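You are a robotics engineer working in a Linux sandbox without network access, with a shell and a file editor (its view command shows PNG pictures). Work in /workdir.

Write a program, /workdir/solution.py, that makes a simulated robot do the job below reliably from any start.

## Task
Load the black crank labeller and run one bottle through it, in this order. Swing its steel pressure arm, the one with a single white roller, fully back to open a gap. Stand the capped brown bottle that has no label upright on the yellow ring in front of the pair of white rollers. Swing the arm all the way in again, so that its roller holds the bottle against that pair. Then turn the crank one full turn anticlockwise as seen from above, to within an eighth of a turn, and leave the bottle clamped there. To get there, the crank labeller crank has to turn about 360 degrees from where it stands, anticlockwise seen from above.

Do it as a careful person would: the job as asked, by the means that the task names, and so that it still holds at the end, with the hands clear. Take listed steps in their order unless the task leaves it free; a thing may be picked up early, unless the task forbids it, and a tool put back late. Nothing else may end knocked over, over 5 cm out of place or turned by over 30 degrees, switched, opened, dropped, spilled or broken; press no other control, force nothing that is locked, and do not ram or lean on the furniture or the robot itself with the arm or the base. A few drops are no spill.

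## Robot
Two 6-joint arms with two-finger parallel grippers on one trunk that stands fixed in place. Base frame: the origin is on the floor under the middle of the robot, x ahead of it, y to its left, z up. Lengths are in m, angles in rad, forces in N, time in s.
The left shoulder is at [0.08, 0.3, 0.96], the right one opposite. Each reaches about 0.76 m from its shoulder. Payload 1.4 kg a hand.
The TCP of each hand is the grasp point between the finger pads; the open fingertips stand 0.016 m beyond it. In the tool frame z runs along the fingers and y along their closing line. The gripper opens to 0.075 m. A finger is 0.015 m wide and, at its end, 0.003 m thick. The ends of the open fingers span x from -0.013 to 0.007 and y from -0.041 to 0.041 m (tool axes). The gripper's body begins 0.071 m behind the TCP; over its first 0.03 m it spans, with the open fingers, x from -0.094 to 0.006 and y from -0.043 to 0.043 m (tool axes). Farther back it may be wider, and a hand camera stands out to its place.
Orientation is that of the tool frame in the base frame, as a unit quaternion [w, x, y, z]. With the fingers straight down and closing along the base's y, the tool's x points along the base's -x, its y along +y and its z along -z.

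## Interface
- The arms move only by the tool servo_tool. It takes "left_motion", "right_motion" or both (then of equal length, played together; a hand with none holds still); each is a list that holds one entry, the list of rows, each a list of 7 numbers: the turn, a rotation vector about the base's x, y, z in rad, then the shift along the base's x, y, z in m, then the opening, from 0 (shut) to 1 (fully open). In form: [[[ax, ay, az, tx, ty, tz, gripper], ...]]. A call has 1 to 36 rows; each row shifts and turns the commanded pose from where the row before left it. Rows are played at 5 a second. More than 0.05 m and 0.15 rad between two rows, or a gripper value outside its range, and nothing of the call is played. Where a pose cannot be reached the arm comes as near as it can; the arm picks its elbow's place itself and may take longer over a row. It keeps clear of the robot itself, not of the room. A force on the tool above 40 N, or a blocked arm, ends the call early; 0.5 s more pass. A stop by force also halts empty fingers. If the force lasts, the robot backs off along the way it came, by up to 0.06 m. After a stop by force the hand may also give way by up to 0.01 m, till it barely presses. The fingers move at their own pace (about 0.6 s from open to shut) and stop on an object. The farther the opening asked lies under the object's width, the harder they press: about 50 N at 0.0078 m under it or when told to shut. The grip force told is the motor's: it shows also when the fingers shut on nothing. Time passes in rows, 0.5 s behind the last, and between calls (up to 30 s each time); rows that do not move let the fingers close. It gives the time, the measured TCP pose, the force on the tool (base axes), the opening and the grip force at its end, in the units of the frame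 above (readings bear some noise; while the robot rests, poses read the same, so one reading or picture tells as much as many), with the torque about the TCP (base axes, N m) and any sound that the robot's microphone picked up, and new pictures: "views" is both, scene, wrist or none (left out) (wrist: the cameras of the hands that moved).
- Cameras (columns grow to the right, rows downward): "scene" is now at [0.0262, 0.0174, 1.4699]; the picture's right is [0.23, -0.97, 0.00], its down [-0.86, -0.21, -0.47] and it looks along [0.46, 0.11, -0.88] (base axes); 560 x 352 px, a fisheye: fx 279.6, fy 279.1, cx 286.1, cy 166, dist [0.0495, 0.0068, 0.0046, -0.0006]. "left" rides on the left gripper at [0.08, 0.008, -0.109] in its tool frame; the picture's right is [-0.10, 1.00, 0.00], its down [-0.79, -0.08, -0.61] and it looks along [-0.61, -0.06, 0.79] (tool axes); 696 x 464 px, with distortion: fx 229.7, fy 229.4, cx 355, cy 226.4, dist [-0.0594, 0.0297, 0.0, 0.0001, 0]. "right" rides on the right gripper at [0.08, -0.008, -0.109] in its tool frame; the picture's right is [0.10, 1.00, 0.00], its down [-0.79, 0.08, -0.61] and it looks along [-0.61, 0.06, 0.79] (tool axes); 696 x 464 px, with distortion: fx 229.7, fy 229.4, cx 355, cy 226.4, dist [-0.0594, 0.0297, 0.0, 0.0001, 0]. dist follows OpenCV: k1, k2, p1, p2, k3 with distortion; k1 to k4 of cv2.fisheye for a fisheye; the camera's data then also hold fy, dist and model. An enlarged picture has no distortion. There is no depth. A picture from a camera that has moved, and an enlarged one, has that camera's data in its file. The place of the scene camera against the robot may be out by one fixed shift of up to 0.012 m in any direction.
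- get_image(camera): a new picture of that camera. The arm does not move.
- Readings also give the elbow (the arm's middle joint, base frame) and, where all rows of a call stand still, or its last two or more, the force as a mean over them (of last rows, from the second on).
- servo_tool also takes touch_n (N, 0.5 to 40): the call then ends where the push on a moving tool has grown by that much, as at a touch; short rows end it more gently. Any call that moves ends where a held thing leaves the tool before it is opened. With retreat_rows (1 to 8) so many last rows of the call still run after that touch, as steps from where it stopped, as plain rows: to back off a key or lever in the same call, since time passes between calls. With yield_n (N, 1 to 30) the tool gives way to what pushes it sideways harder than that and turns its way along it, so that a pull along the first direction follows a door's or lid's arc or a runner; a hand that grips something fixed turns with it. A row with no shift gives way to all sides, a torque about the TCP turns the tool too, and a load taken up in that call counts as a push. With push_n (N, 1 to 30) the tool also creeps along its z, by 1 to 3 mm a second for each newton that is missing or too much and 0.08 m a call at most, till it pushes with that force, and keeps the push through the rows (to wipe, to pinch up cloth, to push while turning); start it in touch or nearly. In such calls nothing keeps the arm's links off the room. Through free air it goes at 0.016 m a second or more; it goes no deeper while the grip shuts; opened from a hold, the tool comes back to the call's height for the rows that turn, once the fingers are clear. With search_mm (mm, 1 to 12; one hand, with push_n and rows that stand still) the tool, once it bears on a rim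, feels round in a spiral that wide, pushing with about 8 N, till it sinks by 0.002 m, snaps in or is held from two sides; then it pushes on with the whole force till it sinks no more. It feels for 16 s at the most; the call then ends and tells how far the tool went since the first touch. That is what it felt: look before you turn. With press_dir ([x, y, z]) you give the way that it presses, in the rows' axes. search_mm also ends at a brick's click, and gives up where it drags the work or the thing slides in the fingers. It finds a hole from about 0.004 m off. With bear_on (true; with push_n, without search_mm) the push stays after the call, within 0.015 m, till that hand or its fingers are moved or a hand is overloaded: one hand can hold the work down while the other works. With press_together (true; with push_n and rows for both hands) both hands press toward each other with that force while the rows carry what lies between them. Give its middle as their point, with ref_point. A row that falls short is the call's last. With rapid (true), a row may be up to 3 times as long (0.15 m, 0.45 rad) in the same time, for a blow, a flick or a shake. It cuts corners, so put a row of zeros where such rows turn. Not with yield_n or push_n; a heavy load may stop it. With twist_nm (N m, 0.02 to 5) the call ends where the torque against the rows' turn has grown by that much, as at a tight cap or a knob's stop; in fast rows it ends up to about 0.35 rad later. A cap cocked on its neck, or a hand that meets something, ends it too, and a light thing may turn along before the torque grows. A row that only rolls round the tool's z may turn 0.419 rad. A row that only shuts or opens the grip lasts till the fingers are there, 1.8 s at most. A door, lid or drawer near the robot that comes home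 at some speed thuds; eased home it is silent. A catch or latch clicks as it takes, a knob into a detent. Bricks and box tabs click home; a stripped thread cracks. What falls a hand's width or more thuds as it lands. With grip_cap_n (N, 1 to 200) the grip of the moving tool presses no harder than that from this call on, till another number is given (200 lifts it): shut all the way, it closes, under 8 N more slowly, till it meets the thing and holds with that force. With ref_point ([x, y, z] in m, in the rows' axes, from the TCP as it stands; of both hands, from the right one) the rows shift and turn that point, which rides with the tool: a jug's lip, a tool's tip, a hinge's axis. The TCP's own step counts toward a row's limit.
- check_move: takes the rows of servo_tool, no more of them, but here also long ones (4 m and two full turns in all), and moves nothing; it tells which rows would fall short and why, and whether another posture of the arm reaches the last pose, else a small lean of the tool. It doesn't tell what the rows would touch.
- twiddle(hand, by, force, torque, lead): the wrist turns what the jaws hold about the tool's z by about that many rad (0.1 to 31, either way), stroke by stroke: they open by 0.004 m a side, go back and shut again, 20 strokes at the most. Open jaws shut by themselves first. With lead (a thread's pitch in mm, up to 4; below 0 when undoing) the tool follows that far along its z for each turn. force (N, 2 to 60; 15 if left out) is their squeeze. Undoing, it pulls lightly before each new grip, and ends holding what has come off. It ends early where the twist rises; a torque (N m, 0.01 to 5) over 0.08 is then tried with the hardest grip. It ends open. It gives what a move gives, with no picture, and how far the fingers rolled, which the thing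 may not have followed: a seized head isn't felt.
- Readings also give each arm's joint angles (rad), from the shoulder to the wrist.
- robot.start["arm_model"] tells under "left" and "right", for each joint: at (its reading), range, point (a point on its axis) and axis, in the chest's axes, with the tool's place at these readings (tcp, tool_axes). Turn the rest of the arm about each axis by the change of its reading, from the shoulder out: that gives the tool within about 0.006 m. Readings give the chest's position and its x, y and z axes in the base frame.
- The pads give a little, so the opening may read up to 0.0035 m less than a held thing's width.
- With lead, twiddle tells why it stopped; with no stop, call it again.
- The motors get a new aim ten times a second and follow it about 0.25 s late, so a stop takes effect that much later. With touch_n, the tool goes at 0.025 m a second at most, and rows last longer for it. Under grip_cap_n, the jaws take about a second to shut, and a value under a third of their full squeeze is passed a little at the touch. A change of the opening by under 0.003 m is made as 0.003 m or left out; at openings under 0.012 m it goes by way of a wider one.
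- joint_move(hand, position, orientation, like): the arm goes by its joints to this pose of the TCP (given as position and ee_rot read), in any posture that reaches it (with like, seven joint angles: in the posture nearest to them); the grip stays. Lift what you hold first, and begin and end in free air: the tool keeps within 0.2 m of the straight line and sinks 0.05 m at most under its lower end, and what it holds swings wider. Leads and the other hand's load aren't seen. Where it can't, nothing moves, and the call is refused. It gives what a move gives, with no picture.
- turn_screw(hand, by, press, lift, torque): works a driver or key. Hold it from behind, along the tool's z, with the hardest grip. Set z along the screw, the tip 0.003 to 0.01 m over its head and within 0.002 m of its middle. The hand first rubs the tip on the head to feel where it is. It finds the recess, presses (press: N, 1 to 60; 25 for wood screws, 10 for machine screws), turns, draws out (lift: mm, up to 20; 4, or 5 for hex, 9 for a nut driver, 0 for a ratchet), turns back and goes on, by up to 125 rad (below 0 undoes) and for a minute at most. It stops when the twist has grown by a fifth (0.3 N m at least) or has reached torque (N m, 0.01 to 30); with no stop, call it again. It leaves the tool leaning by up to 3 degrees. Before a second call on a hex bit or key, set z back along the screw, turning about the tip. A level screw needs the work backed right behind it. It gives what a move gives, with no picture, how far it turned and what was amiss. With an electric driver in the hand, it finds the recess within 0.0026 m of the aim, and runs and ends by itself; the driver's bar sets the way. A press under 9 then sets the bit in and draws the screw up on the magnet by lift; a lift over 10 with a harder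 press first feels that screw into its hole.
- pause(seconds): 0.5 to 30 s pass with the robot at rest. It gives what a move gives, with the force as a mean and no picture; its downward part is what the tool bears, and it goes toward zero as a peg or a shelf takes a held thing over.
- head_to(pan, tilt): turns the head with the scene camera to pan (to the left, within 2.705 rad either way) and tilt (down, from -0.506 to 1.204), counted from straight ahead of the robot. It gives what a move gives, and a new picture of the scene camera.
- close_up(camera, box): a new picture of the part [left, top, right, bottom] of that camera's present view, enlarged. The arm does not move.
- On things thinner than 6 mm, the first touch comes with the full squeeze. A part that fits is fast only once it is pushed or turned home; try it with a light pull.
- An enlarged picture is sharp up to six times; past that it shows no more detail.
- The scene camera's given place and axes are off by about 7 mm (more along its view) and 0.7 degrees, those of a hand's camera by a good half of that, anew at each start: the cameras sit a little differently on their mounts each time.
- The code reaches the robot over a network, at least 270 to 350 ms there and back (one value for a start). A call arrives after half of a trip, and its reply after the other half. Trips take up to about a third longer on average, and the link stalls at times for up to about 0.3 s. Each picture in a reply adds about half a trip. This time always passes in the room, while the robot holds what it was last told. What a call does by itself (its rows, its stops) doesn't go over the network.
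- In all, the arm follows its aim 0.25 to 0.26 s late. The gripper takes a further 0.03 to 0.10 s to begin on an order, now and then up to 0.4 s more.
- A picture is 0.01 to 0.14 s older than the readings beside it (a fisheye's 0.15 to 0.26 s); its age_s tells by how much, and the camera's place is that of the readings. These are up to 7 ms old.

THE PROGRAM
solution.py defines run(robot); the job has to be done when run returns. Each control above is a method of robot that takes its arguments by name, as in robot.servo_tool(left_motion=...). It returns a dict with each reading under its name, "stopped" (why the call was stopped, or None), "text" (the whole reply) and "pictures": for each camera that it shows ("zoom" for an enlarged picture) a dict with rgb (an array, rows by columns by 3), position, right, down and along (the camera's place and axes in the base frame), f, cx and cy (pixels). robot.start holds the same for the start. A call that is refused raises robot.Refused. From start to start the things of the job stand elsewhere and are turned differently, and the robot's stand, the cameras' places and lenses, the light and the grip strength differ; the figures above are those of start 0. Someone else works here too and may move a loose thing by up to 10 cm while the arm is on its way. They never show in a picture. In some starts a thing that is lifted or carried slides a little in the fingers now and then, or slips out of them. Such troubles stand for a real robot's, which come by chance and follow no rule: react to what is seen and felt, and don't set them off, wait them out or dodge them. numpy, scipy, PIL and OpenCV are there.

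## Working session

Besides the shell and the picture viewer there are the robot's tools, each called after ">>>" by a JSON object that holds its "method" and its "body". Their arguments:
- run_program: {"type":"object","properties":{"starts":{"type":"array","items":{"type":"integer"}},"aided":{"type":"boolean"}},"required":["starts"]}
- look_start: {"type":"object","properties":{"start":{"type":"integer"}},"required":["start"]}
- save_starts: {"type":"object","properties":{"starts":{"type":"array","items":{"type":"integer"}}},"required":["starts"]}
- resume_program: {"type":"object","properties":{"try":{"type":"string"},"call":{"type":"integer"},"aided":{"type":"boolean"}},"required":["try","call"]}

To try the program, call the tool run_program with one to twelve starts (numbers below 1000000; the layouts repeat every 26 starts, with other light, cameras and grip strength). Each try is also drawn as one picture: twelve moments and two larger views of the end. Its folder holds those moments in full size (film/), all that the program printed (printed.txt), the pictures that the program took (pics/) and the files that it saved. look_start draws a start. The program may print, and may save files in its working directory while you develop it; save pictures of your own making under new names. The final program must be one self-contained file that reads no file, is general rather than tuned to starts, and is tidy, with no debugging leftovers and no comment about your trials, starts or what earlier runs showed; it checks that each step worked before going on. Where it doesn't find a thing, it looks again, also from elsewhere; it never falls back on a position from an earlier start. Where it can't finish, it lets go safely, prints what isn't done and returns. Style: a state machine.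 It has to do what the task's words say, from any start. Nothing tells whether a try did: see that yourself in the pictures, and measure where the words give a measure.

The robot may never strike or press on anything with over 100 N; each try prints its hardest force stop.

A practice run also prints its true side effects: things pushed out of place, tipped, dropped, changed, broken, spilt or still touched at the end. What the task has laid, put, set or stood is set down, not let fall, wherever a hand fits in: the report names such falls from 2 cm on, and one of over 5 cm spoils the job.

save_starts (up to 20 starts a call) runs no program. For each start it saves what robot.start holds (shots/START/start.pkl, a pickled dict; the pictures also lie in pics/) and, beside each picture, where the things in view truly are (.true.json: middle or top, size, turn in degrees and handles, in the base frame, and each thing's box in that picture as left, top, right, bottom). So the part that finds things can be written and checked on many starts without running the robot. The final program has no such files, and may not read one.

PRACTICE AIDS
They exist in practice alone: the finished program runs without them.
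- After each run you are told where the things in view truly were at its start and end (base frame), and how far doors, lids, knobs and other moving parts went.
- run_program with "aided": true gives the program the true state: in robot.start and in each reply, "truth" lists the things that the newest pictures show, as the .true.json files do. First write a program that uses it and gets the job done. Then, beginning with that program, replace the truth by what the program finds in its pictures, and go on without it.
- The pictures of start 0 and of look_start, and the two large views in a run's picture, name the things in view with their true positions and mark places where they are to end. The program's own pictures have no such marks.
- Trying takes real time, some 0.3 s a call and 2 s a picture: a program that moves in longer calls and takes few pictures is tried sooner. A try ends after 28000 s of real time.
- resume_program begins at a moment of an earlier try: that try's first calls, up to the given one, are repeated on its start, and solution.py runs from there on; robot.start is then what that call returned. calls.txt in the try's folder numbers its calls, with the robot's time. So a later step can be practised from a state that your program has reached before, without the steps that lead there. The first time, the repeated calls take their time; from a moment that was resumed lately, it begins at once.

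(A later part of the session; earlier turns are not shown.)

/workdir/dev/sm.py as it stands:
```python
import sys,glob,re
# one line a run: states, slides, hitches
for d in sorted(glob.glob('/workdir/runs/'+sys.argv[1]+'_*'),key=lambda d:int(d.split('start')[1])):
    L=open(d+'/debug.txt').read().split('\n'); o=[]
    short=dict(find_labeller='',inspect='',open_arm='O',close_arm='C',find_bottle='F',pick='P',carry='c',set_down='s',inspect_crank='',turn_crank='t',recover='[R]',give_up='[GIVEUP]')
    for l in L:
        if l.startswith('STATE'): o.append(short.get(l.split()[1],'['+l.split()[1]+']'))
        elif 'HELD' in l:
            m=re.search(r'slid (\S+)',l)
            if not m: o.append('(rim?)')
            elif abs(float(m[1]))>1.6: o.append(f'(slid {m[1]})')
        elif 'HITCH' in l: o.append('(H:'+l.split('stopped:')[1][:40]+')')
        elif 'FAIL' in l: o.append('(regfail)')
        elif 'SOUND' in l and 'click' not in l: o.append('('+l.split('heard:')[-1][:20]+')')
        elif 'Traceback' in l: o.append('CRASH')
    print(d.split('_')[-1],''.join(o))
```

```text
truly, at the start (base frame, m): crank labeller pressure arm middle [0.571, 0.183, 0.965], turned to 50.0 degrees (shut 0.0, open 50.0); unlabelled full bottle middle [0.389, -0.129, 0.945], turned -108.0 degrees; labeller cradle top [0.62, 0.16, 0.93], turned -90.0 degrees; crank labeller crank middle [0.66, -0.043, 1.067], turned to 0.0 degrees (shut 0.0, open 360.0); open amber bottle middle [0.4, 0.446, 0.945], turned 0.0 degrees; bottle cap middle [0.4, -0.7, 0.986], turned 0.0 degrees; ginger syrup bottle middle [0.4, -0.7, 0.945], turned 0.0 degrees; crank labeller pressure roller middle [0.598, 0.16, 0.97], turned to -0.0 degrees (shut 0.0, open 360.0); unshrunk neck band middle [0.49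, -0.64, 0.912], turned 0.0 degrees; bottle cap middle [0.4, -0.78, 0.986], turned 0.0 degrees; bottle cap middle [0.389, -0.129, 0.986], turned -108.0 degrees; mint syrup bottle middle [0.4, -0.78, 0.945], turned 0.0 degrees; crank labeller left drive roller middle [0.648, 0.18, 0.958], turned to 0.0 degrees (shut 0.0, open 360.0); unshrunk neck band middle [0.539, -0.647, 0.912], turned 0.0 degrees; unshrunk neck band middle [0.498, -0.704, 0.912], turned 0.0 degrees; crank labeller right drive roller middle [0.648, 0.14, 0.958], turned to 0.0 degrees (shut 0.0, open 360.0)
truly, at the end (base frame, m): crank labeller pressure arm middle [0.566, 0.183, 0.965], turned to 47.6 degrees (shut 0.0, open 50.0); unlabelled full bottle middle [0.624, 0.16, 0.976], turned -11.0 degrees; labeller cradle top [0.62, 0.16, 0.93], turned -90.0 degrees; crank labeller crank middle [0.657, -0.042, 1.067], turned to 356.0 degrees (shut 0.0, open 360.0); open amber bottle middle [0.4, 0.446, 0.945], turned 0.0 degrees; shrink oven door middle [0.658, -0.355, 1.039], turned to 0.0 degrees (shut 0.0, open 120.0); crank labeller pressure roller middle [0.594, 0.161, 0.97], turned to 514.4 degrees (shut 0.0, open 360.0); bottle cap middle [0.624, 0.16, 1.016], turned -11.0 degrees; crank labeller left drive roller middle [0.648, 0.18, 0.958], turned to 482.1 degrees (shut 0.0, open 360.0); shrink oven heat dial middle [0.658, -0.525, 1.078], turned to -0.0 degrees (shut 0.0, open 120.0); crank labeller right drive roller middle [0.648, 0.14, 0.958], turned to 482.1 degrees (shut 0.0, open 360.0); shrink oven run button middle [0.667, -0.505, 1.0], slid to -0.0 (shut 0.0, open 0.004); open amber bottle middle [0.4, 0.716, 0.945], turned 0.0 degrees; air rinser power switch middle [0.717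, 0.515, 1.03], turned to 0.0 degrees (shut 0.0, open 90.0); bottle cap middle [0.4, -0.7, 0.986], turned 0.0 degrees; unshrunk neck band middle [0.49, -0.64, 0.912], turned 0.0 degrees
truly, parts that move: crank labeller pressure arm turns from 0 (shut) to 50 (open) degrees: 50 at the start, -0 to 50 on the way, 47.6 at the end; crank labeller crank turns from 0 (shut) to 360 (open) degrees: 0 at the start, 0 to 356 on the way, 356 at the end; crank labeller pressure roller turns from 0 (shut) to 360 (open) degrees: -0 at the start, -0 to 514.4 on the way, 514.4 at the end; crank labeller left drive roller turns from 0 (shut) to 360 (open) degrees: 0 at the start, -3 to 483.1 on the way, 482.1 at the end; crank labeller right drive roller turns from 0 (shut) to 360 (open) degrees: 0 at the start, -4.4 to 482.2 on the way, 482.1 at the end; crank labeller label reel turns from 0 (shut) to 360 (open) degrees: 0 at the start, 0 to 105.4 on the way, 105.4 at the end; air rinser power switch turns from 0 (shut) to 90 (open) degrees: 0 at the start, 0 to 0 on the way, 0 at the end; air rinser rinse button slides from 0 (shut) to 4 (open) mm: -0 at the start, -0 to -0 on the way, -0 at the end
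Done: the bottle is clamped and the crank turned.

start 207: the program ran to its end; ended at 346 s after 168 calls; force stops 0; side effects: none; picture: runs/021_start207/film.png
truly, at the start (base frame, m): crank labeller pressure arm middle [0.571, 0.133, 0.965], turned to 50.0 degrees (shut 0.0, open 50.0); unlabelled full bottle middle [0.396, -0.183, 0.945], turned 158.0 degrees; labeller cradle top [0.62, 0.11, 0.93], turned -90.0 degrees; crank labeller crank middle [0.66, -0.093, 1.067], turned to 0.0 degrees (shut 0.0, open 360.0); open amber bottle middle [0.4, 0.38, 0.945], turned 0.0 degrees; bottle cap middle [0.396, -0.183, 0.986], turned 158.0 degrees; bottle cap middle [0.4, -0.75, 0.986], turned 0.0 degrees; ginger syrup bottle middle [0.4, -0.75, 0.945], turned 0.0 degrees; crank labeller pressure roller middle [0.598, 0.11, 0.97], turned to -0.0 degrees (shut 0.0, open 360.0); unshrunk neck band middle [0.49, -0.69, 0.912], turned 0.0 degrees; open amber bottle middle [0.4, 0.65, 0.945], turned 0.0 degrees; crank labeller left drive roller middle [0.648, 0.13, 0.958], turned to 0.0 degrees (shut 0.0, open 360.0); unshrunk neck band middle [0.539, -0.697, 0.912], turned 0.0 degrees; bottle cap middle [0.4, -0.83, 0.986], turned 0.0 degrees; crank labeller right drive roller middle [0.648, 0.09, 0.958], turned to 0.0 degrees (shut 0.0, open 360.0); unshrunk neck band middle [0.498, -0.754, 0.912], turned 0.0 degrees
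truly, at the end (base frame, m): crank labeller pressure arm middle [0.566, 0.133, 0.965], turned to 47.5 degrees (shut 0.0, open 50.0); unlabelled full bottle middle [0.624, 0.11, 0.976], turned -122.0 degrees; labeller cradle top [0.62, 0.11, 0.93], turned -90.0 degrees; crank labeller crank middle [0.657, -0.092, 1.067], turned to 355.1 degrees (shut 0.0, open 360.0); open amber bottle middle [0.4, 0.38, 0.945], turned 0.0 degrees; shrink oven door middle [0.658, -0.405, 1.039], turned to 0.0 degrees (shut 0.0, open 120.0); crank labeller pressure roller middle [0.594, 0.111, 0.97], turned to 541.7 degrees (shut 0.0, open 360.0); bottle cap middle [0.624, 0.11, 1.016], turned -122.0 degrees; shrink oven heat dial middle [0.658, -0.575, 1.078], turned to -0.0 degrees (shut 0.0, open 120.0); crank labeller left drive roller middle [0.648, 0.13, 0.958], turned to 481.0 degrees (shut 0.0, open 360.0); open amber bottle middle [0.4, 0.65, 0.945], turned 0.0 degrees; shrink oven run button middle [0.667, -0.555, 1.0], slid to -0.0 (shut 0.0, open 0.004); crank labeller right drive roller middle [0.648, 0.09, 0.958], turned to 480.8 degrees (shut 0.0, open 360.0); air rinser power switch middle [0.717, 0.465, 1.03], turned to 0.0 degrees (shut 0.0, open 90.0); bottle cap middle [0.4, -0.75, 0.986], turned 0.0 degrees; unshrunk neck band middle [0.49, -0.69, 0.912], turned 0.0 degrees
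truly, parts that move: crank labeller pressure arm turns from 0 (shut) to 50 (open) degrees: 50 at the start, -0 to 50 on the way, 47.5 at the end; crank labeller crank turns from 0 (shut) to 360 (open) degrees: 0 at the start, 0 to 355.1 on the way, 355.1 at the end; crank labeller pressure roller turns from 0 (shut) to 360 (open) degrees: -0 at the start, -0 to 541.8 on the way, 541.7 at the end; crank labeller left drive roller turns from 0 (shut) to 360 (open) degrees: 0 at the start, 0 to 482.3 on the way, 481 at the end; crank labeller right drive roller turns from 0 (shut) to 360 (open) degrees: 0 at the start, -2.6 to 481.5 on the way, 480.8 at the end; crank labeller label reel turns from 0 (shut) to 360 (open) degrees: 0 at the start, 0 to 103.7 on the way, 103.7 at the end; air rinser power switch turns from 0 (shut) to 90 (open) degrees: 0 at the start, 0 to 0 on the way, 0 at the end; air rinser rinse button slides from 0 (shut) to 4 (open) mm: -0 at the start, -0 to -0 on the way, -0 at the end
Done: the bottle is clamped and the crank turned.

start 208: the program ran to its end; ended at 324 s after 155 calls; force stops 0; side effects: none; picture: runs/021_start208/film.png
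truly, at the start (base frame, m): crank labeller pressure arm middle [0.571, 0.183, 0.965], turned to 50.0 degrees (shut 0.0, open 50.0); unlabelled full bottle middle [0.414, -0.119, 0.945], turned 46.0 degrees; labeller cradle top [0.62, 0.16, 0.93], turned -90.0 degrees; crank labeller crank middle [0.66, -0.043, 1.067], turned to 0.0 degrees (shut 0.0, open 360.0); open amber bottle middle [0.4, 0.43, 0.945], turned 0.0 degrees; bottle cap middle [0.4, -0.7, 0.986], turned 0.0 degrees; ginger syrup bottle middle [0.4, -0.7, 0.945], turned 0.0 degrees; crank labeller pressure roller middle [0.598, 0.16, 0.97], turned to -0.0 degrees (shut 0.0, open 360.0); unshrunk neck band middle [0.49, -0.64, 0.912], turned 0.0 degrees; bottle cap middle [0.4, -0.78, 0.986], turned 0.0 degrees; mint syrup bottle middle [0.4, -0.78, 0.945], turned 0.0 degrees; crank labeller left drive roller middle [0.648, 0.18, 0.958], turned to 0.0 degrees (shut 0.0, open 360.0); unshrunk neck band middle [0.539, -0.647, 0.912], turned 0.0 degrees; crank labeller right drive roller middle [0.648, 0.14, 0.958], turned to 0.0 degrees (shut 0.0, open 360.0); bottle cap middle [0.414, -0.119, 0.986], turned 46.0 degrees; unshrunk neck band middle [0.547, -0.711, 0.912], turned 0.0 degrees
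truly, at the end (base frame, m): crank labeller pressure arm middle [0.566, 0.183, 0.965], turned to 47.3 degrees (shut 0.0, open 50.0); unlabelled full bottle middle [0.624, 0.16, 0.976], turned 132.0 degrees; labeller cradle top [0.62, 0.16, 0.93], turned -90.0 degrees; crank labeller crank middle [0.654, -0.042, 1.067], turned to 351.2 degrees (shut 0.0, open 360.0); open amber bottle middle [0.4, 0.43, 0.945], turned 0.0 degrees; shrink oven door middle [0.658, -0.355, 1.039], turned to 0.0 degrees (shut 0.0, open 120.0); crank labeller pressure roller middle [0.594, 0.161, 0.97], turned to 533.2 degrees (shut 0.0, open 360.0); bottle cap middle [0.624, 0.16, 1.016], turned 132.0 degrees; crank labeller left drive roller middle [0.648, 0.18, 0.958], turned to 475.1 degrees (shut 0.0, open 360.0); shrink oven heat dial middle [0.658, -0.525, 1.078], turned to -0.0 degrees (shut 0.0, open 120.0); open amber bottle middle [0.4, 0.7, 0.945], turned 0.0 degrees; crank labeller right drive roller middle [0.648, 0.14, 0.958], turned to 475.2 degrees (shut 0.0, open 360.0); air rinser power switch middle [0.717, 0.515, 1.03], turned to 0.0 degrees (shut 0.0, open 90.0); shrink oven run button middle [0.667, -0.505, 1.0], slid to -0.0 (shut 0.0, open 0.004); bottle cap middle [0.4, -0.7, 0.986], turned 0.0 degrees; air rinser rinse button middle [0.727, 0.515, 0.96], slid to -0.0 (shut 0.0, open 0.004)
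truly, parts that move: crank labeller pressure arm turns from 0 (shut) to 50 (open) degrees: 50 at the start, -0 to 50 on the way, 47.3 at the end; crank labeller crank turns from 0 (shut) to 360 (open) degrees: 0 at the start, 0 to 351.2 on the way, 351.2 at the end; crank labeller pressure roller turns from 0 (shut) to 360 (open) degrees: -0 at the start, -0 to 533.2 on the way, 533.2 at the end; crank labeller left drive roller turns from 0 (shut) to 360 (open) degrees: 0 at the start, 0 to 475.1 on the way, 475.1 at the end; crank labeller right drive roller turns from 0 (shut) to 360 (open) degrees: 0 at the start, 0 to 475.2 on the way, 475.2 at the end; crank labeller label reel turns from 0 (shut) to 360 (open) degrees: 0 at the start, 0 to 102.6 on the way, 102.6 at the end; air rinser power switch turns from 0 (shut) to 90 (open) degrees: 0 at the start, 0 to 0 on the way, 0 at the end; air rinser rinse button slides from 0 (shut) to 4 (open) mm: -0 at the start, -0 to -0 on the way, -0 at the end
Done: the bottle is clamped and the crank turned.

start 209: the program ran to its end; ended at 360 s after 167 calls; force stops 0; side effects: none; picture: runs/021_start209/film.png
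truly, at the start (base frame, m): crank labeller pressure arm middle [0.571, 0.183, 0.965], turned to 50.0 degrees (shut 0.0, open 50.0); unlabelled full bottle middle [0.42, -0.121, 0.945], turned -107.0 degrees; labeller cradle top [0.62, 0.16, 0.93], turned -90.0 degrees; crank labeller crank middle [0.66, -0.043, 1.067], turned to 0.0 degrees (shut 0.0, open 360.0); open amber bottle middle [0.4, 0.418, 0.945], turned 0.0 degrees; bottle cap middle [0.4, -0.7, 0.986], turned 0.0 degrees; ginger syrup bottle middle [0.4, -0.7, 0.945], turned 0.0 degrees; crank labeller pressure roller middle [0.598, 0.16, 0.97], turned to -0.0 degrees (shut 0.0, open 360.0); unshrunk neck band middle [0.49, -0.64, 0.912], turned 0.0 degrees; bottle cap middle [0.4, -0.78, 0.986], turned 0.0 degrees; mint syrup bottle middle [0.4, -0.78, 0.945], turned 0.0 degrees; crank labeller left drive roller middle [0.648, 0.18, 0.958], turned to 0.0 degrees (shut 0.0, open 360.0); unshrunk neck band middle [0.539, -0.647, 0.912], turned 0.0 degrees; unshrunk neck band middle [0.498, -0.704, 0.912], turned 0.0 degrees; crank labeller right drive roller middle [0.648, 0.14, 0.958], turned to 0.0 degrees (shut 0.0, open 360.0); bottle cap middle [0.42, -0.121, 0.986], turned -107.0 degrees
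truly, at the end (base frame, m): crank labeller pressure arm middle [0.566, 0.183, 0.965], turned to 47.6 degrees (shut 0.0, open 50.0); unlabelled full bottle middle [0.624, 0.16, 0.976], turned -11.0 degrees; labeller cradle top [0.62, 0.16, 0.93], turned -90.0 degrees; crank labeller crank middle [0.657, -0.042, 1.067], turned to 356.1 degrees (shut 0.0, open 360.0); open amber bottle middle [0.4, 0.418, 0.945], turned 0.0 degrees; shrink oven door middle [0.658, -0.355, 1.039], turned to 0.0 degrees (shut 0.0, open 120.0); crank labeller pressure roller middle [0.594, 0.161, 0.97], turned to 515.4 degrees (shut 0.0, open 360.0); bottle cap middle [0.624, 0.16, 1.016], turned -11.0 degrees; open amber bottle middle [0.4, 0.688, 0.945], turned 0.0 degrees; crank labeller left drive roller middle [0.648, 0.18, 0.958], turned to 480.2 degrees (shut 0.0, open 360.0); shrink oven heat dial middle [0.658, -0.525, 1.078], turned to -0.0 degrees (shut 0.0, open 120.0); crank labeller right drive roller middle [0.648, 0.14, 0.958], turned to 479.3 degrees (shut 0.0, open 360.0); shrink oven run button middle [0.667, -0.505, 1.0], slid to -0.0 (shut 0.0, open 0.004); air rinser power switch middle [0.717, 0.515, 1.03], turned to 0.0 degrees (shut 0.0, open 90.0); bottle cap middle [0.4, -0.7, 0.986], turned 0.0 degrees; unshrunk neck band middle [0.49, -0.64, 0.912], turned 0.0 degrees
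truly, parts that move: crank labeller pressure arm turns from 0 (shut) to 50 (open) degrees: 50 at the start, -0 to 50 on the way, 47.6 at the end; crank labeller crank turns from 0 (shut) to 360 (open) degrees: 0 at the start, 0 to 356.1 on the way, 356.1 at the end; crank labeller pressure roller turns from 0 (shut) to 360 (open) degrees: -0 at the start, -0 to 515.4 on the way, 515.4 at the end; crank labeller left drive roller turns from 0 (shut) to 360 (open) degrees: 0 at the start, -1.4 to 480.2 on the way, 480.2 at the end; crank labeller right drive roller turns from 0 (shut) to 360 (open) degrees: 0 at the start, -1.8 to 479.3 on the way, 479.3 at the end; crank labeller label reel turns from 0 (shut) to 360 (open) degrees: 0 at the start, 0 to 105.5 on the way, 105.5 at the end; air rinser power switch turns from 0 (shut) to 90 (open) degrees: 0 at the start, 0 to 0 on the way, 0 at the end; air rinser rinse button slides from 0 (shut) to 4 (open) mm: -0 at the start, -0 to -0 on the way, -0 at the end
Done: the bottle is clamped and the crank turned.

start 210: the program ran to its end; ended at 338 s after 160 calls; force stops 0; side effects: none; picture: runs/021_start210/film.png
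truly, at the start (base frame, m): crank labeller pressure arm middle [0.571, 0.183, 0.965], turned to 50.0 degrees (shut 0.0, open 50.0); unlabelled full bottle middle [0.4, -0.124, 0.945], turned -114.0 degrees; labeller cradle top [0.62, 0.16, 0.93], turned -90.0 degrees; crank labeller crank middle [0.66, -0.043, 1.067], turned to 0.0 degrees (shut 0.0, open 360.0); open amber bottle middle [0.384, 0.43, 0.945], turned 0.0 degrees; bottle cap middle [0.4, -0.7, 0.986], turned 0.0 degrees; ginger syrup bottle middle [0.4, -0.7, 0.945], turned 0.0 degrees; crank labeller pressure roller middle [0.598, 0.16, 0.97], turned to -0.0 degrees (shut 0.0, open 360.0); unshrunk neck band middle [0.49, -0.64, 0.912], turned 0.0 degrees; bottle cap middle [0.4, -0.78, 0.986], turned 0.0 degrees; crank labeller left drive roller middle [0.648, 0.18, 0.958], turned to 0.0 degrees (shut 0.0, open 360.0); bottle cap middle [0.4, -0.124, 0.986], turned -114.0 degrees; mint syrup bottle middle [0.4, -0.78, 0.945], turned 0.0 degrees; unshrunk neck band middle [0.539, -0.647, 0.912], turned 0.0 degrees; unshrunk neck band middle [0.498, -0.704, 0.912], turned 0.0 degrees; crank labeller right drive roller middle [0.648, 0.14, 0.958], turned to 0.0 degrees (shut 0.0, open 360.0)
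truly, at the end (base frame, m): crank labeller pressure arm middle [0.566, 0.183, 0.965], turned to 47.5 degrees (shut 0.0, open 50.0); unlabelled full bottle middle [0.624, 0.16, 0.976], turned -33.0 degrees; labeller cradle top [0.62, 0.16, 0.93], turned -90.0 degrees; crank labeller crank middle [0.657, -0.042, 1.067], turned to 355.4 degrees (shut 0.0, open 360.0); open amber bottle middle [0.384, 0.43, 0.945], turned 0.0 degrees; shrink oven door middle [0.658, -0.355, 1.039], turned to 0.0 degrees (shut 0.0, open 120.0); crank labeller pressure roller middle [0.594, 0.161, 0.97], turned to 548.9 degrees (shut 0.0, open 360.0); bottle cap middle [0.624, 0.16, 1.016], turned -33.0 degrees; crank labeller left drive roller middle [0.648, 0.18, 0.958], turned to 481.2 degrees (shut 0.0, open 360.0); shrink oven heat dial middle [0.658, -0.525, 1.078], turned to -0.0 degrees (shut 0.0, open 120.0); open amber bottle middle [0.384, 0.7, 0.945], turned 0.0 degrees; crank labeller right drive roller middle [0.648, 0.14, 0.958], turned to 480.8 degrees (shut 0.0, open 360.0); shrink oven run button middle [0.667, -0.505, 1.0], slid to -0.0 (shut 0.0, open 0.004); air rinser power switch middle [0.717, 0.515, 1.03], turned to 0.0 degrees (shut 0.0, open 90.0); bottle cap middle [0.4, -0.7, 0.986], turned 0.0 degrees; unshrunk neck band middle [0.49, -0.64, 0.912], turned 0.0 degrees
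truly, parts that move: crank labeller pressure arm turns from 0 (shut) to 50 (open) degrees: 50 at the start, -0 to 50 on the way, 47.5 at the end; crank labeller crank turns from 0 (shut) to 360 (open) degrees: 0 at the start, 0 to 355.4 on the way, 355.4 at the end; crank labeller pressure roller turns from 0 (shut) to 360 (open) degrees: -0 at the start, -0 to 548.9 on the way, 548.9 at the end; crank labeller left drive roller turns from 0 (shut) to 360 (open) degrees: 0 at the start, 0 to 481.9 on the way, 481.2 at the end; crank labeller right drive roller turns from 0 (shut) to 360 (open) degrees: 0 at the start, 0 to 481 on the way, 480.8 at the end; crank labeller label reel turns from 0 (shut) to 360 (open) degrees: 0 at the start, 0 to 104.1 on the way, 104.1 at the end; air rinser power switch turns from 0 (shut) to 90 (open) degrees: 0 at the start, 0 to 0 on the way, 0 at the end; air rinser rinse button slides from 0 (shut) to 4 (open) mm: -0 at the start, -0 to -0 on the way, -0 at the end
Done: the bottle is clamped and the crank turned.

start 211: the program ran to its end; ended at 340 s after 163 calls; force stops 0; side effects: none; picture: runs/021_start211/film.png
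truly, at the start (base frame, m): crank labeller pressure arm middle [0.571, 0.183, 0.965], turned to 50.0 degrees (shut 0.0, open 50.0); unlabelled full bottle middle [0.381, -0.12, 0.945], turned 0.0 degrees; labeller cradle top [0.62, 0.16, 0.93], turned -90.0 degrees; crank labeller crank middle [0.66, -0.043, 1.067], turned to 0.0 degrees (shut 0.0, open 360.0); open amber bottle middle [0.381, 0.43, 0.945], turned 0.0 degrees; bottle cap middle [0.4, -0.7, 0.986], turned 0.0 degrees; ginger syrup bottle middle [0.4, -0.7, 0.945], turned 0.0 degrees; crank labeller pressure roller middle [0.598, 0.16, 0.97], turned to -0.0 degrees (shut 0.0, open 360.0); bottle cap middle [0.381, -0.12, 0.986], turned 0.0 degrees; bottle cap middle [0.4, -0.78, 0.986], turned 0.0 degrees; unshrunk neck band middle [0.539, -0.647, 0.912], turned 0.0 degrees; crank labeller left drive roller middle [0.648, 0.18, 0.958], turned to 0.0 degrees (shut 0.0, open 360.0); mint syrup bottle middle [0.4, -0.78, 0.945], turned 0.0 degrees; unshrunk neck band middle [0.498, -0.704, 0.912], turned 0.0 degrees; crank labeller right drive roller middle [0.648, 0.14, 0.958], turned to 0.0 degrees (shut 0.0, open 360.0); unshrunk neck band middle [0.547, -0.711, 0.912], turned 0.0 degrees
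truly, at the end (base frame, m): crank labeller pressure arm middle [0.566, 0.183, 0.965], turned to 47.3 degrees (shut 0.0, open 50.0); unlabelled full bottle middle [0.624, 0.16, 0.975], turned 92.0 degrees; labeller cradle top [0.62, 0.16, 0.93], turned -90.0 degrees; crank labeller crank middle [0.659, -0.043, 1.067], turned to 358.0 degrees (shut 0.0, open 360.0); open amber bottle middle [0.381, 0.43, 0.945], turned 0.0 degrees; shrink oven door middle [0.658, -0.355, 1.039], turned to 0.0 degrees (shut 0.0, open 120.0); crank labeller pressure roller middle [0.594, 0.161, 0.97], turned to 523.8 degrees (shut 0.0, open 360.0); bottle cap middle [0.624, 0.16, 1.016], turned 92.0 degrees; crank labeller left drive roller middle [0.648, 0.18, 0.958], turned to 481.0 degrees (shut 0.0, open 360.0); shrink oven heat dial middle [0.658, -0.525, 1.078], turned to -0.0 degrees (shut 0.0, open 120.0); open amber bottle middle [0.381, 0.7, 0.945], turned 0.0 degrees; crank labeller right drive roller middle [0.648, 0.14, 0.958], turned to 480.1 degrees (shut 0.0, open 360.0); shrink oven run button middle [0.667, -0.505, 1.0], slid to -0.0 (shut 0.0, open 0.004); air rinser power switch middle [0.717, 0.515, 1.03], turned to 0.0 degrees (shut 0.0, open 90.0); bottle cap middle [0.4, -0.7, 0.986], turned 0.0 degrees; unshrunk neck band middle [0.49, -0.64, 0.912], turned 0.0 degrees
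truly, parts that move: crank labeller pressure arm turns from 0 (shut) to 50 (open) degrees: 50 at the start, -0 to 50 on the way, 47.3 at the end; crank labeller crank turns from 0 (shut) to 360 (open) degrees: 0 at the start, 0 to 358 on the way, 358 at the end; crank labeller pressure roller turns from 0 (shut) to 360 (open) degrees: -0 at the start, -0 to 523.8 on the way, 523.8 at the end; crank labeller left drive roller turns from 0 (shut) to 360 (open) degrees: 0 at the start, -1.6 to 481 on the way, 481 at the end; crank labeller right drive roller turns from 0 (shut) to 360 (open) degrees: 0 at the start, -4.9 to 480.1 on the way, 480.1 at the end; crank labeller label reel turns from 0 (shut) to 360 (open) degrees: 0 at the start, 0 to 106.2 on the way, 106.2 at the end; air rinser power switch turns from 0 (shut) to 90 (open) degrees: 0 at the start, 0 to 0 on the way, 0 at the end; air rinser rinse button slides from 0 (shut) to 4 (open) mm: -0 at the start, -0 to -0 on the way, -0 at the end
Done: the bottle is clamped and the crank turned.
```

```bash
cd /workdir && ls && python dev/sm.py 021 | head -80; awk 'length>120' src/*.py | wc -l; wc -l src/*.py
```

```text
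dev
mont.py
pics
runs
shots
solution.py
src
start0
summ.py
start200 OFPcsCtttttt
start201 OFPcsCtttttt
start202 OFPcsCtttttt
start203 OFPc(H: stopped in row 5 (left hand): the held )[R][R]FPcsCtttttt
start204 OFPcsCttttt
start205 OFPcsCttttt
start206 OFPcsCttttt
start207 OFPcsCtttttt
start208 OFPcsCttttt
start209 OFPcsCtttttt
start210 OFPcsCttttt
start211 OFPcsCtttttt
0
   74 src/p1.py
  239 src/p2.py
   85 src/p3.py
   81 src/p4.py
  204 src/p5.py
  361 src/p6.py
 1044 total
```

```bash
cd /workdir && cat dev/build.sh && cat src/p6.py
```

```text
#!/bin/bash
# build.sh [dev|inject]
cd /workdir; cat src/p[1-6].py > solution.py
[ -n "$1" ] && cat dev/wrap.py >> solution.py
[ "$1" = inject ] && cat dev/inject.py >> solution.py
python -c "import ast;ast.parse(open('solution.py').read())" && wc -l solution.py


# ---------------------------------------------------------------- the job

LOOKOUT = {"left": pose([-0.2, 0.03, 0.19], tool_axes(-20 * DEG, 45 * DEG)),
           "right": pose([-0.12, -0.29, 0.21], tool_axes(20 * DEG, 30 * DEG))}
LOOKOUT_SHIFTS = [(0, 0, 0), (-0.02, 0.04, 0.02), (-0.01, -0.04, 0.0)]
PARKING = {"left": pose([-0.27, 0.2, 0.2], tool_axes(0, 55 * DEG)),
           "right": pose([-0.27, -0.46, 0.22], tool_axes(10 * DEG, 55 * DEG))}
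HEAD_POSES = [(0.0, 0.8), (-0.4, 0.85), (0.4, 0.85), (0.0, 1.05), (0.0, 0.55)]

RING, RING_YAW = np.array([-0.001, 0.0, 0.0]), -28 * DEG
BENCH = np.array([-0.1, -0.1, TABLE])
BESIDE_DECK = np.array([-0.115, -0.11, TABLE + 0.022])
CAP_GRIP, BOTTLE_WEIGHT = 0.0885, 1.5

# Strokes on the crank, in degrees from the direction in which the right arm reaches for it: the crank's
# angle at start and end, the hand's yaw at start and end, and whether the hand pushes instead of gripping.
# On the far side it has to lie on its side and push, or its camera would meet the gearbox.
STROKES = [(-182, -117, -28, 20, False), (-117, -58, -18, 15, False), (-58, 56, -20, 20, True),
           (56, 110, -16, 26, False), (110, 178, -28, 26, False)]


class Job:
    """The state machine. Each state is a method that gives the next state, or None when the work ends."""

    def __init__(self, robot):
        self.robot = robot
        self.labeller = self.left = self.right = self.working = None
        self.arm, self.crank = PressureArm(), Crank()
        self.crank_goal = None
        self.bottle = None  # the place of its foot while it stands
        self.held = None  # its frame in the tool frame while it is held
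        self.to_do = ["swing the pressure arm back", "stand the bottle on the ring",
                      "swing the pressure arm in", "turn the crank"]
        self.steps_done = 0
        self.visits = Counter()

    def run(self):
        limits = {self.inspect: 30, self.inspect_crank: 20, self.turn_crank: 14, self.pick: 10, self.recover: 10}
        state = self.find_labeller
        while state:
            self.visits[state] += 1
            if self.visits[state] > limits.get(state, 6):
                state = self.give_up
            try:
                state = state()
            except (Hitch, self.robot.Refused) as hitch:
                print("Hitch:", hitch)
                state = self.recover
        left_over = self.to_do[self.steps_done:]
        print("Not done: " + "; ".join(left_over) if left_over else "Done: the bottle is clamped and the crank turned.")

    # looking

    def scene(self, head):
        return View(self.robot.head_to(pan=head[0], tilt=head[1])["pictures"]["scene"])

    def register(self, hand, view, lever=None):
        """Correct the hand's pose, and a lever's angle, by the labeller in its view. Tells whether it showed."""
        now = hand.now
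        in_front = []
        if self.held is not None or self.bottle is not None:
            foot = pose(self.bottle) if self.held is None else now @ self.held
            in_front = [Cylinder(foot, BOTTLE_RADIUS + 0.001, 0, CAP_TOP, DARK)]

        def model(x):
            moving = lever.parts(lever.angle + x[6]) if lever else []
            return nudged(now, x) @ hand.mount, FIXED_PARTS + moving, in_front

        fit = Fit(view, model, np.zeros(7), block_diag(hand.pose_doubt(), spread(0.002 / lever.radius if lever else 1)),
                  15000 if hand.doubt is hand.FIRST_DOUBT else 3000)
        if fit.quality < 0.3:
            return False
        hand.learn(nudged(now, fit.x), fit.cov[:6, :6])
        if lever:
            lever.angle += fit.x[6]
        return True

    def survey(self, hand, lever, shifts=LOOKOUT_SHIFTS):
        """Look over the labeller with a hand's camera and measure a lever's angle. Gives the view."""
        self.working = hand
        for shift in shifts:
            hand.travel(pose(shift) @ LOOKOUT[hand.side])
            view = hand.look()
            angle = spot_lever(view, hand.camera, lever) if self.register(hand, view) else None
            if angle is not None:
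                lever.angle = angle
                self.register(hand, view, lever)
                return view
            hand.doubt = hand.FIRST_DOUBT
        raise Hitch(f"the {hand.side} hand's camera does not find the labeller")

    def obstacles(self):
        return FIXED_PARTS + self.arm.parts(self.arm.angle)

    def park(self, hand):
        self.working = hand
        hand.travel(PARKING[hand.side])

    # states: deciding

    def find_labeller(self):
        for head in HEAD_POSES:
            fit = spot_labeller(self.scene(head))
            if fit.quality > 0.35:
                self.labeller = labeller_frame(fit.x)
                self.left, self.right = (Hand(self.robot, side, self.labeller) for side in ("left", "right"))
                return self.inspect
        print("The labeller is nowhere to be seen.")
        return None

    def inspect(self):
        """See how far the loading has got, and go on from there."""
        expected = self.bottle is not None and self.bottle[2] > TABLE / 2
        for first in range(len(LOOKOUT_SHIFTS) if expected else 1):
            view = GlassView(self.survey(self.left, self.arm, LOOKOUT_SHIFTS[first:]))
            self.bottle = view.standing_bottle(self.left.camera, RING, 0.08, self.obstacles(), 0.001)
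            if self.bottle is not None:
                break
        is_back = self.arm.angle > self.arm.BACK - 2 * DEG
        if self.bottle is None or np.linalg.norm((self.bottle - RING)[:2]) > (0.006 if is_back else 0.012):
            self.steps_done = int(is_back)
            return self.find_bottle if is_back else self.open_arm
        if self.arm.angle > self.arm.CLAMPING + 2.5 * DEG:
            self.steps_done = 2
            return self.close_arm
        self.steps_done = 4 if self.crank_turned() else 3
        self.park(self.left)
        if self.crank_turned():
            return None
        self.park(self.right)
        return self.inspect_crank

    # states: the pressure arm

    def open_arm(self):
        return self.swing_arm(self.arm.BACK)

    def close_arm(self):
        return self.swing_arm(self.arm.CLAMPING)

    def swing_arm(self, goal):
        hand, arm = self.left, self.arm

        def on_post(angle):
            return pose(arm.handle(angle, 0.072), tool_axes(angle - 20 * DEG, 40 * DEG))

        hand.travel(backed(on_post(arm.angle), 0.07))
        self.register(hand, hand.look(), arm)
        hand.move(on_post(arm.angle), step=0.02)
        hand.settle(on_post(arm.angle))
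        hand.grip(60)
        if not 0.012 < hand.width < 0.026:
            raise Hitch("the fingers missed the pressure arm's handle")
        hand.drive(arm, on_post, goal, stride=8 * DEG, limit=25.0)
        hand.open()
        hand.withdraw(0.07)
        return self.inspect

    # states: the bottle

    def find_bottle(self):
        if self.bottle is not None:
            return self.pick
        for head in HEAD_POSES:
            view = GlassView(self.scene(head))
            for centre, reach in ((BENCH, 0.6), (RING, 0.23)):
                self.bottle = view.standing_bottle(inv(self.labeller) @ view.pose, centre, reach, self.obstacles(),
                                                   among_others=True)
                if self.bottle is not None:
                    return self.pick
            self.park(self.left)
        print("The bottle is nowhere to be seen standing.")
        return self.give_up

    def pick(self):
        """Take the bottle by its cap, looking again at every stage since it may have been moved."""
        hand = self.left
        on_deck = self.bottle[2] > TABLE / 2
        level, yaw = (0.0, RING_YAW) if on_deck else (TABLE, hand.bearing(self.bottle))

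        def on_cap(foot, yaw, pitch):
            return pose(foot + CAP_GRIP * UP, tool_axes(yaw, pitch))

        pitch = hand.steepest(lambda p: [on_cap(self.bottle, yaw, p), on_cap(RING + 0.06 * UP, RING_YAW, p)], 40 * DEG)
        for back, up in ((0.09, 0.05), (0.04, 0.0), (0.0, 0.0)):
            target = pose(up * UP) @ backed(on_cap(self.bottle, yaw, pitch), back)
            if up:
                hand.travel(target)
            else:
                hand.move(target, step=0.02)
                hand.settle(target)
            expected = self.bottle
            self.bottle = GlassView(hand.look()).standing_bottle(hand.camera, np.array([*expected[:2], level]), 0.13,
                                                                 self.obstacles(), 0.006)
            if self.bottle is None or np.linalg.norm(self.bottle - expected) > 0.025:
                if not up:
                    hand.withdraw(0.09 - back, 0.05)
                return self.inspect if self.bottle is None else self.pick
        hand.settle(on_cap(self.bottle, yaw, pitch))
        hand.grip(40)
        held = inv(hand.now) @ pose(self.bottle, turn(yaw * UP))
        rim = GlassView(hand.look()).cap_rim(inv(held) @ hand.mount)
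        if rim is None or abs(rim - CAP_LOW) > 0.005 or abs(hand.width - 2 * CAP_RADIUS) > 0.004:
            raise Hitch("the fingers missed the bottle's cap")
        self.held, hand.load = held, BOTTLE_WEIGHT
        return self.carry

    def holding(self, foot, yaw):
        """The hand's pose that has the held bottle upright at `foot`."""
        return pose(foot, turn(yaw * UP)) @ inv(self.held)

    def check_hold(self):
        """Make sure that the bottle is in the fingers, and measure how far it has slid. Gives the view."""
        view = self.left.look()
        if self.left.width < 0.018:
            self.held = None
            raise Hitch("the bottle has slipped from the fingers")
        rim = GlassView(view).cap_rim(inv(self.held) @ self.left.mount)
        if rim is not None:
            self.held = self.held @ pose((rim - CAP_LOW) * UP)
        return view

    def carry(self):
        """Bring the bottle over the ring, staying as low as the things on the way allow."""
        hand = self.left
        foot = (hand.now @ self.held)[:3, 3]
        if np.linalg.norm(foot[:2]) > 0.09:
            hand.move(pose(max(BESIDE_DECK[2] + 0.005 - foot[2], 0) * UP) @ hand.now, step=0.01)
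            self.check_hold()
            hand.move(self.holding(BESIDE_DECK, RING_YAW), step=0.02)
            self.check_hold()
            camera_height = (self.holding(RING, RING_YAW) @ hand.mount)[2, 3]
            height = max(0.045, self.arm.POST_TOP + 0.04 - camera_height)
            route = [[*BESIDE_DECK[:2], height], [-0.007, 0, height]]
        else:
            route = [[*foot[:2], 0.02], [-0.007, 0, 0.02]]
        hand.move(*(self.holding(point, RING_YAW) for point in route), step=0.02)
        self.register(hand, self.check_hold(), self.arm)
        return self.set_down

    def set_down(self):
        over = self.holding([-0.005, 0, 0.022], RING_YAW)
        self.left.move(over, step=0.01)
        self.left.settle(over, within=0.004)
        self.register(self.left, self.check_hold(), self.arm)
        self.release(RING)
        return self.inspect

    def release(self, foot):
        """Lower the bottle at this place until it bears the hand, and let go."""
        hand = self.left
        target = wanted = self.holding(foot, RING_YAW)
        for push in (0.5, 1.5, 2.5, 3.5, 4.5, 6, 8):
            hand.play([hand.command(target, -push * UP)], step=0.004)
            if gap(hand.aim, hand.read)[2] > 0.011:
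                break
            target = pose(0.4 * gap(hand.now, wanted)[:3] * [1, 1, 0]) @ target
        self.bottle, self.held = (hand.now @ self.held)[:3, 3], None
        hand.play([hand.read], step=0.005)
        hand.open(0.045)
        hand.open()
        hand.withdraw(0.05, 0.05)

    # states: the crank

    def crank_turned(self):
        return self.crank_goal is not None and self.crank.angle > self.crank_goal - 12 * DEG

    def inspect_crank(self):
        self.survey(self.right, self.crank)
        if self.crank_goal is None:
            self.crank_goal = self.crank.angle + 360 * DEG
        if not self.crank_turned():
            return self.turn_crank
        self.park(self.right)
        return self.inspect

    def turn_crank(self):
        """One stroke."""
        hand, crank = self.right, self.crank
        ahead = hand.bearing(crank.pivot)
        at = ((crank.angle - ahead) / DEG + 194) % 360 - 194
        first, last, *yaws, pushing = next(stroke for stroke in STROKES if at < stroke[1] - 12 + 1e-6)
        span = crank.angle + (np.array([first, last]) - at) * DEG
        goal = self.crank_goal if span[1] > self.crank_goal - 12 * DEG else span[1]

        def on_knob(angle, pitch):
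            yaw = ahead + np.interp(angle, span, yaws) * DEG
            if pushing:
                flat = pose(crank.handle(angle, 0.168), tool_axes(yaw, pitch, 90 * DEG))
                return flat @ pose([-0.007 - crank.KNOB_RADIUS, 0, -0.004])
            return pose(crank.handle(angle, 0.163), tool_axes(yaw, pitch))

        def best_pitch():
            return hand.steepest(lambda pitch: [on_knob(angle, pitch) for angle in np.linspace(crank.angle, goal, 5)],
                                 (5 if pushing else 20) * DEG)

        aside = pose([-0.018 if pushing else 0, 0, 0])
        if pushing:
            hand.grip(20)
        hand.travel(backed(on_knob(crank.angle, best_pitch()) @ aside, 0.06))
        self.register(hand, hand.look(), crank)
        pitch = best_pitch()
        hand.move(on_knob(crank.angle, pitch) @ aside, step=0.02)
        hand.settle(on_knob(crank.angle, pitch) @ aside, within=0.004)
        if not pushing:
            hand.grip(20)
            if not 0.015 < hand.width < 0.03:
                raise Hitch("the fingers missed the crank's knob")
        hand.drive(crank, lambda angle: on_knob(angle, pitch), goal, stride=18 * DEG, limit=10.0)
        if pushing:
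            hand.move(on_knob(crank.angle, pitch) @ aside, step=0.015)
            hand.withdraw(0.07)
            hand.open()
        else:
            hand.open()
            hand.withdraw(0.07)
        return self.inspect_crank

    # states: trouble

    def recover(self):
        """Get the working hand free, then look at things afresh."""
        hand = self.working
        if hand is None:
            return self.find_labeller
        if self.held is not None:
            self.check_hold()
            return self.carry
        hand.open()
        hand.withdraw(0.06, 0.04)
        return self.inspect_crank if hand is self.right else self.inspect

    def give_up(self):
        """Put down what is held and take the hands clear, as far as they go."""
        def put_down():
            if self.held is not None:
                over = self.holding([*BESIDE_DECK[:2], max((self.left.now @ self.held)[2, 3], 0.05)], RING_YAW)
                self.left.move(pose([0, 0, over[2, 3] - self.left.now[2, 3]]) @ self.left.now, over,
                               self.holding(BESIDE_DECK, RING_YAW), step=0.02)
                self.release([*BESIDE_DECK[:2], TABLE])

        def let_go():
            self.working.open()
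            self.working.withdraw(0.05, 0.04)

        def park():
            self.park(self.working)

        for step in (put_down, let_go, park) if self.working else ():
            try:
                step()
            except (Hitch, self.robot.Refused) as hitch:
                print("Hitch:", hitch)
        return None


def run(robot):
    Job(robot).run()
```

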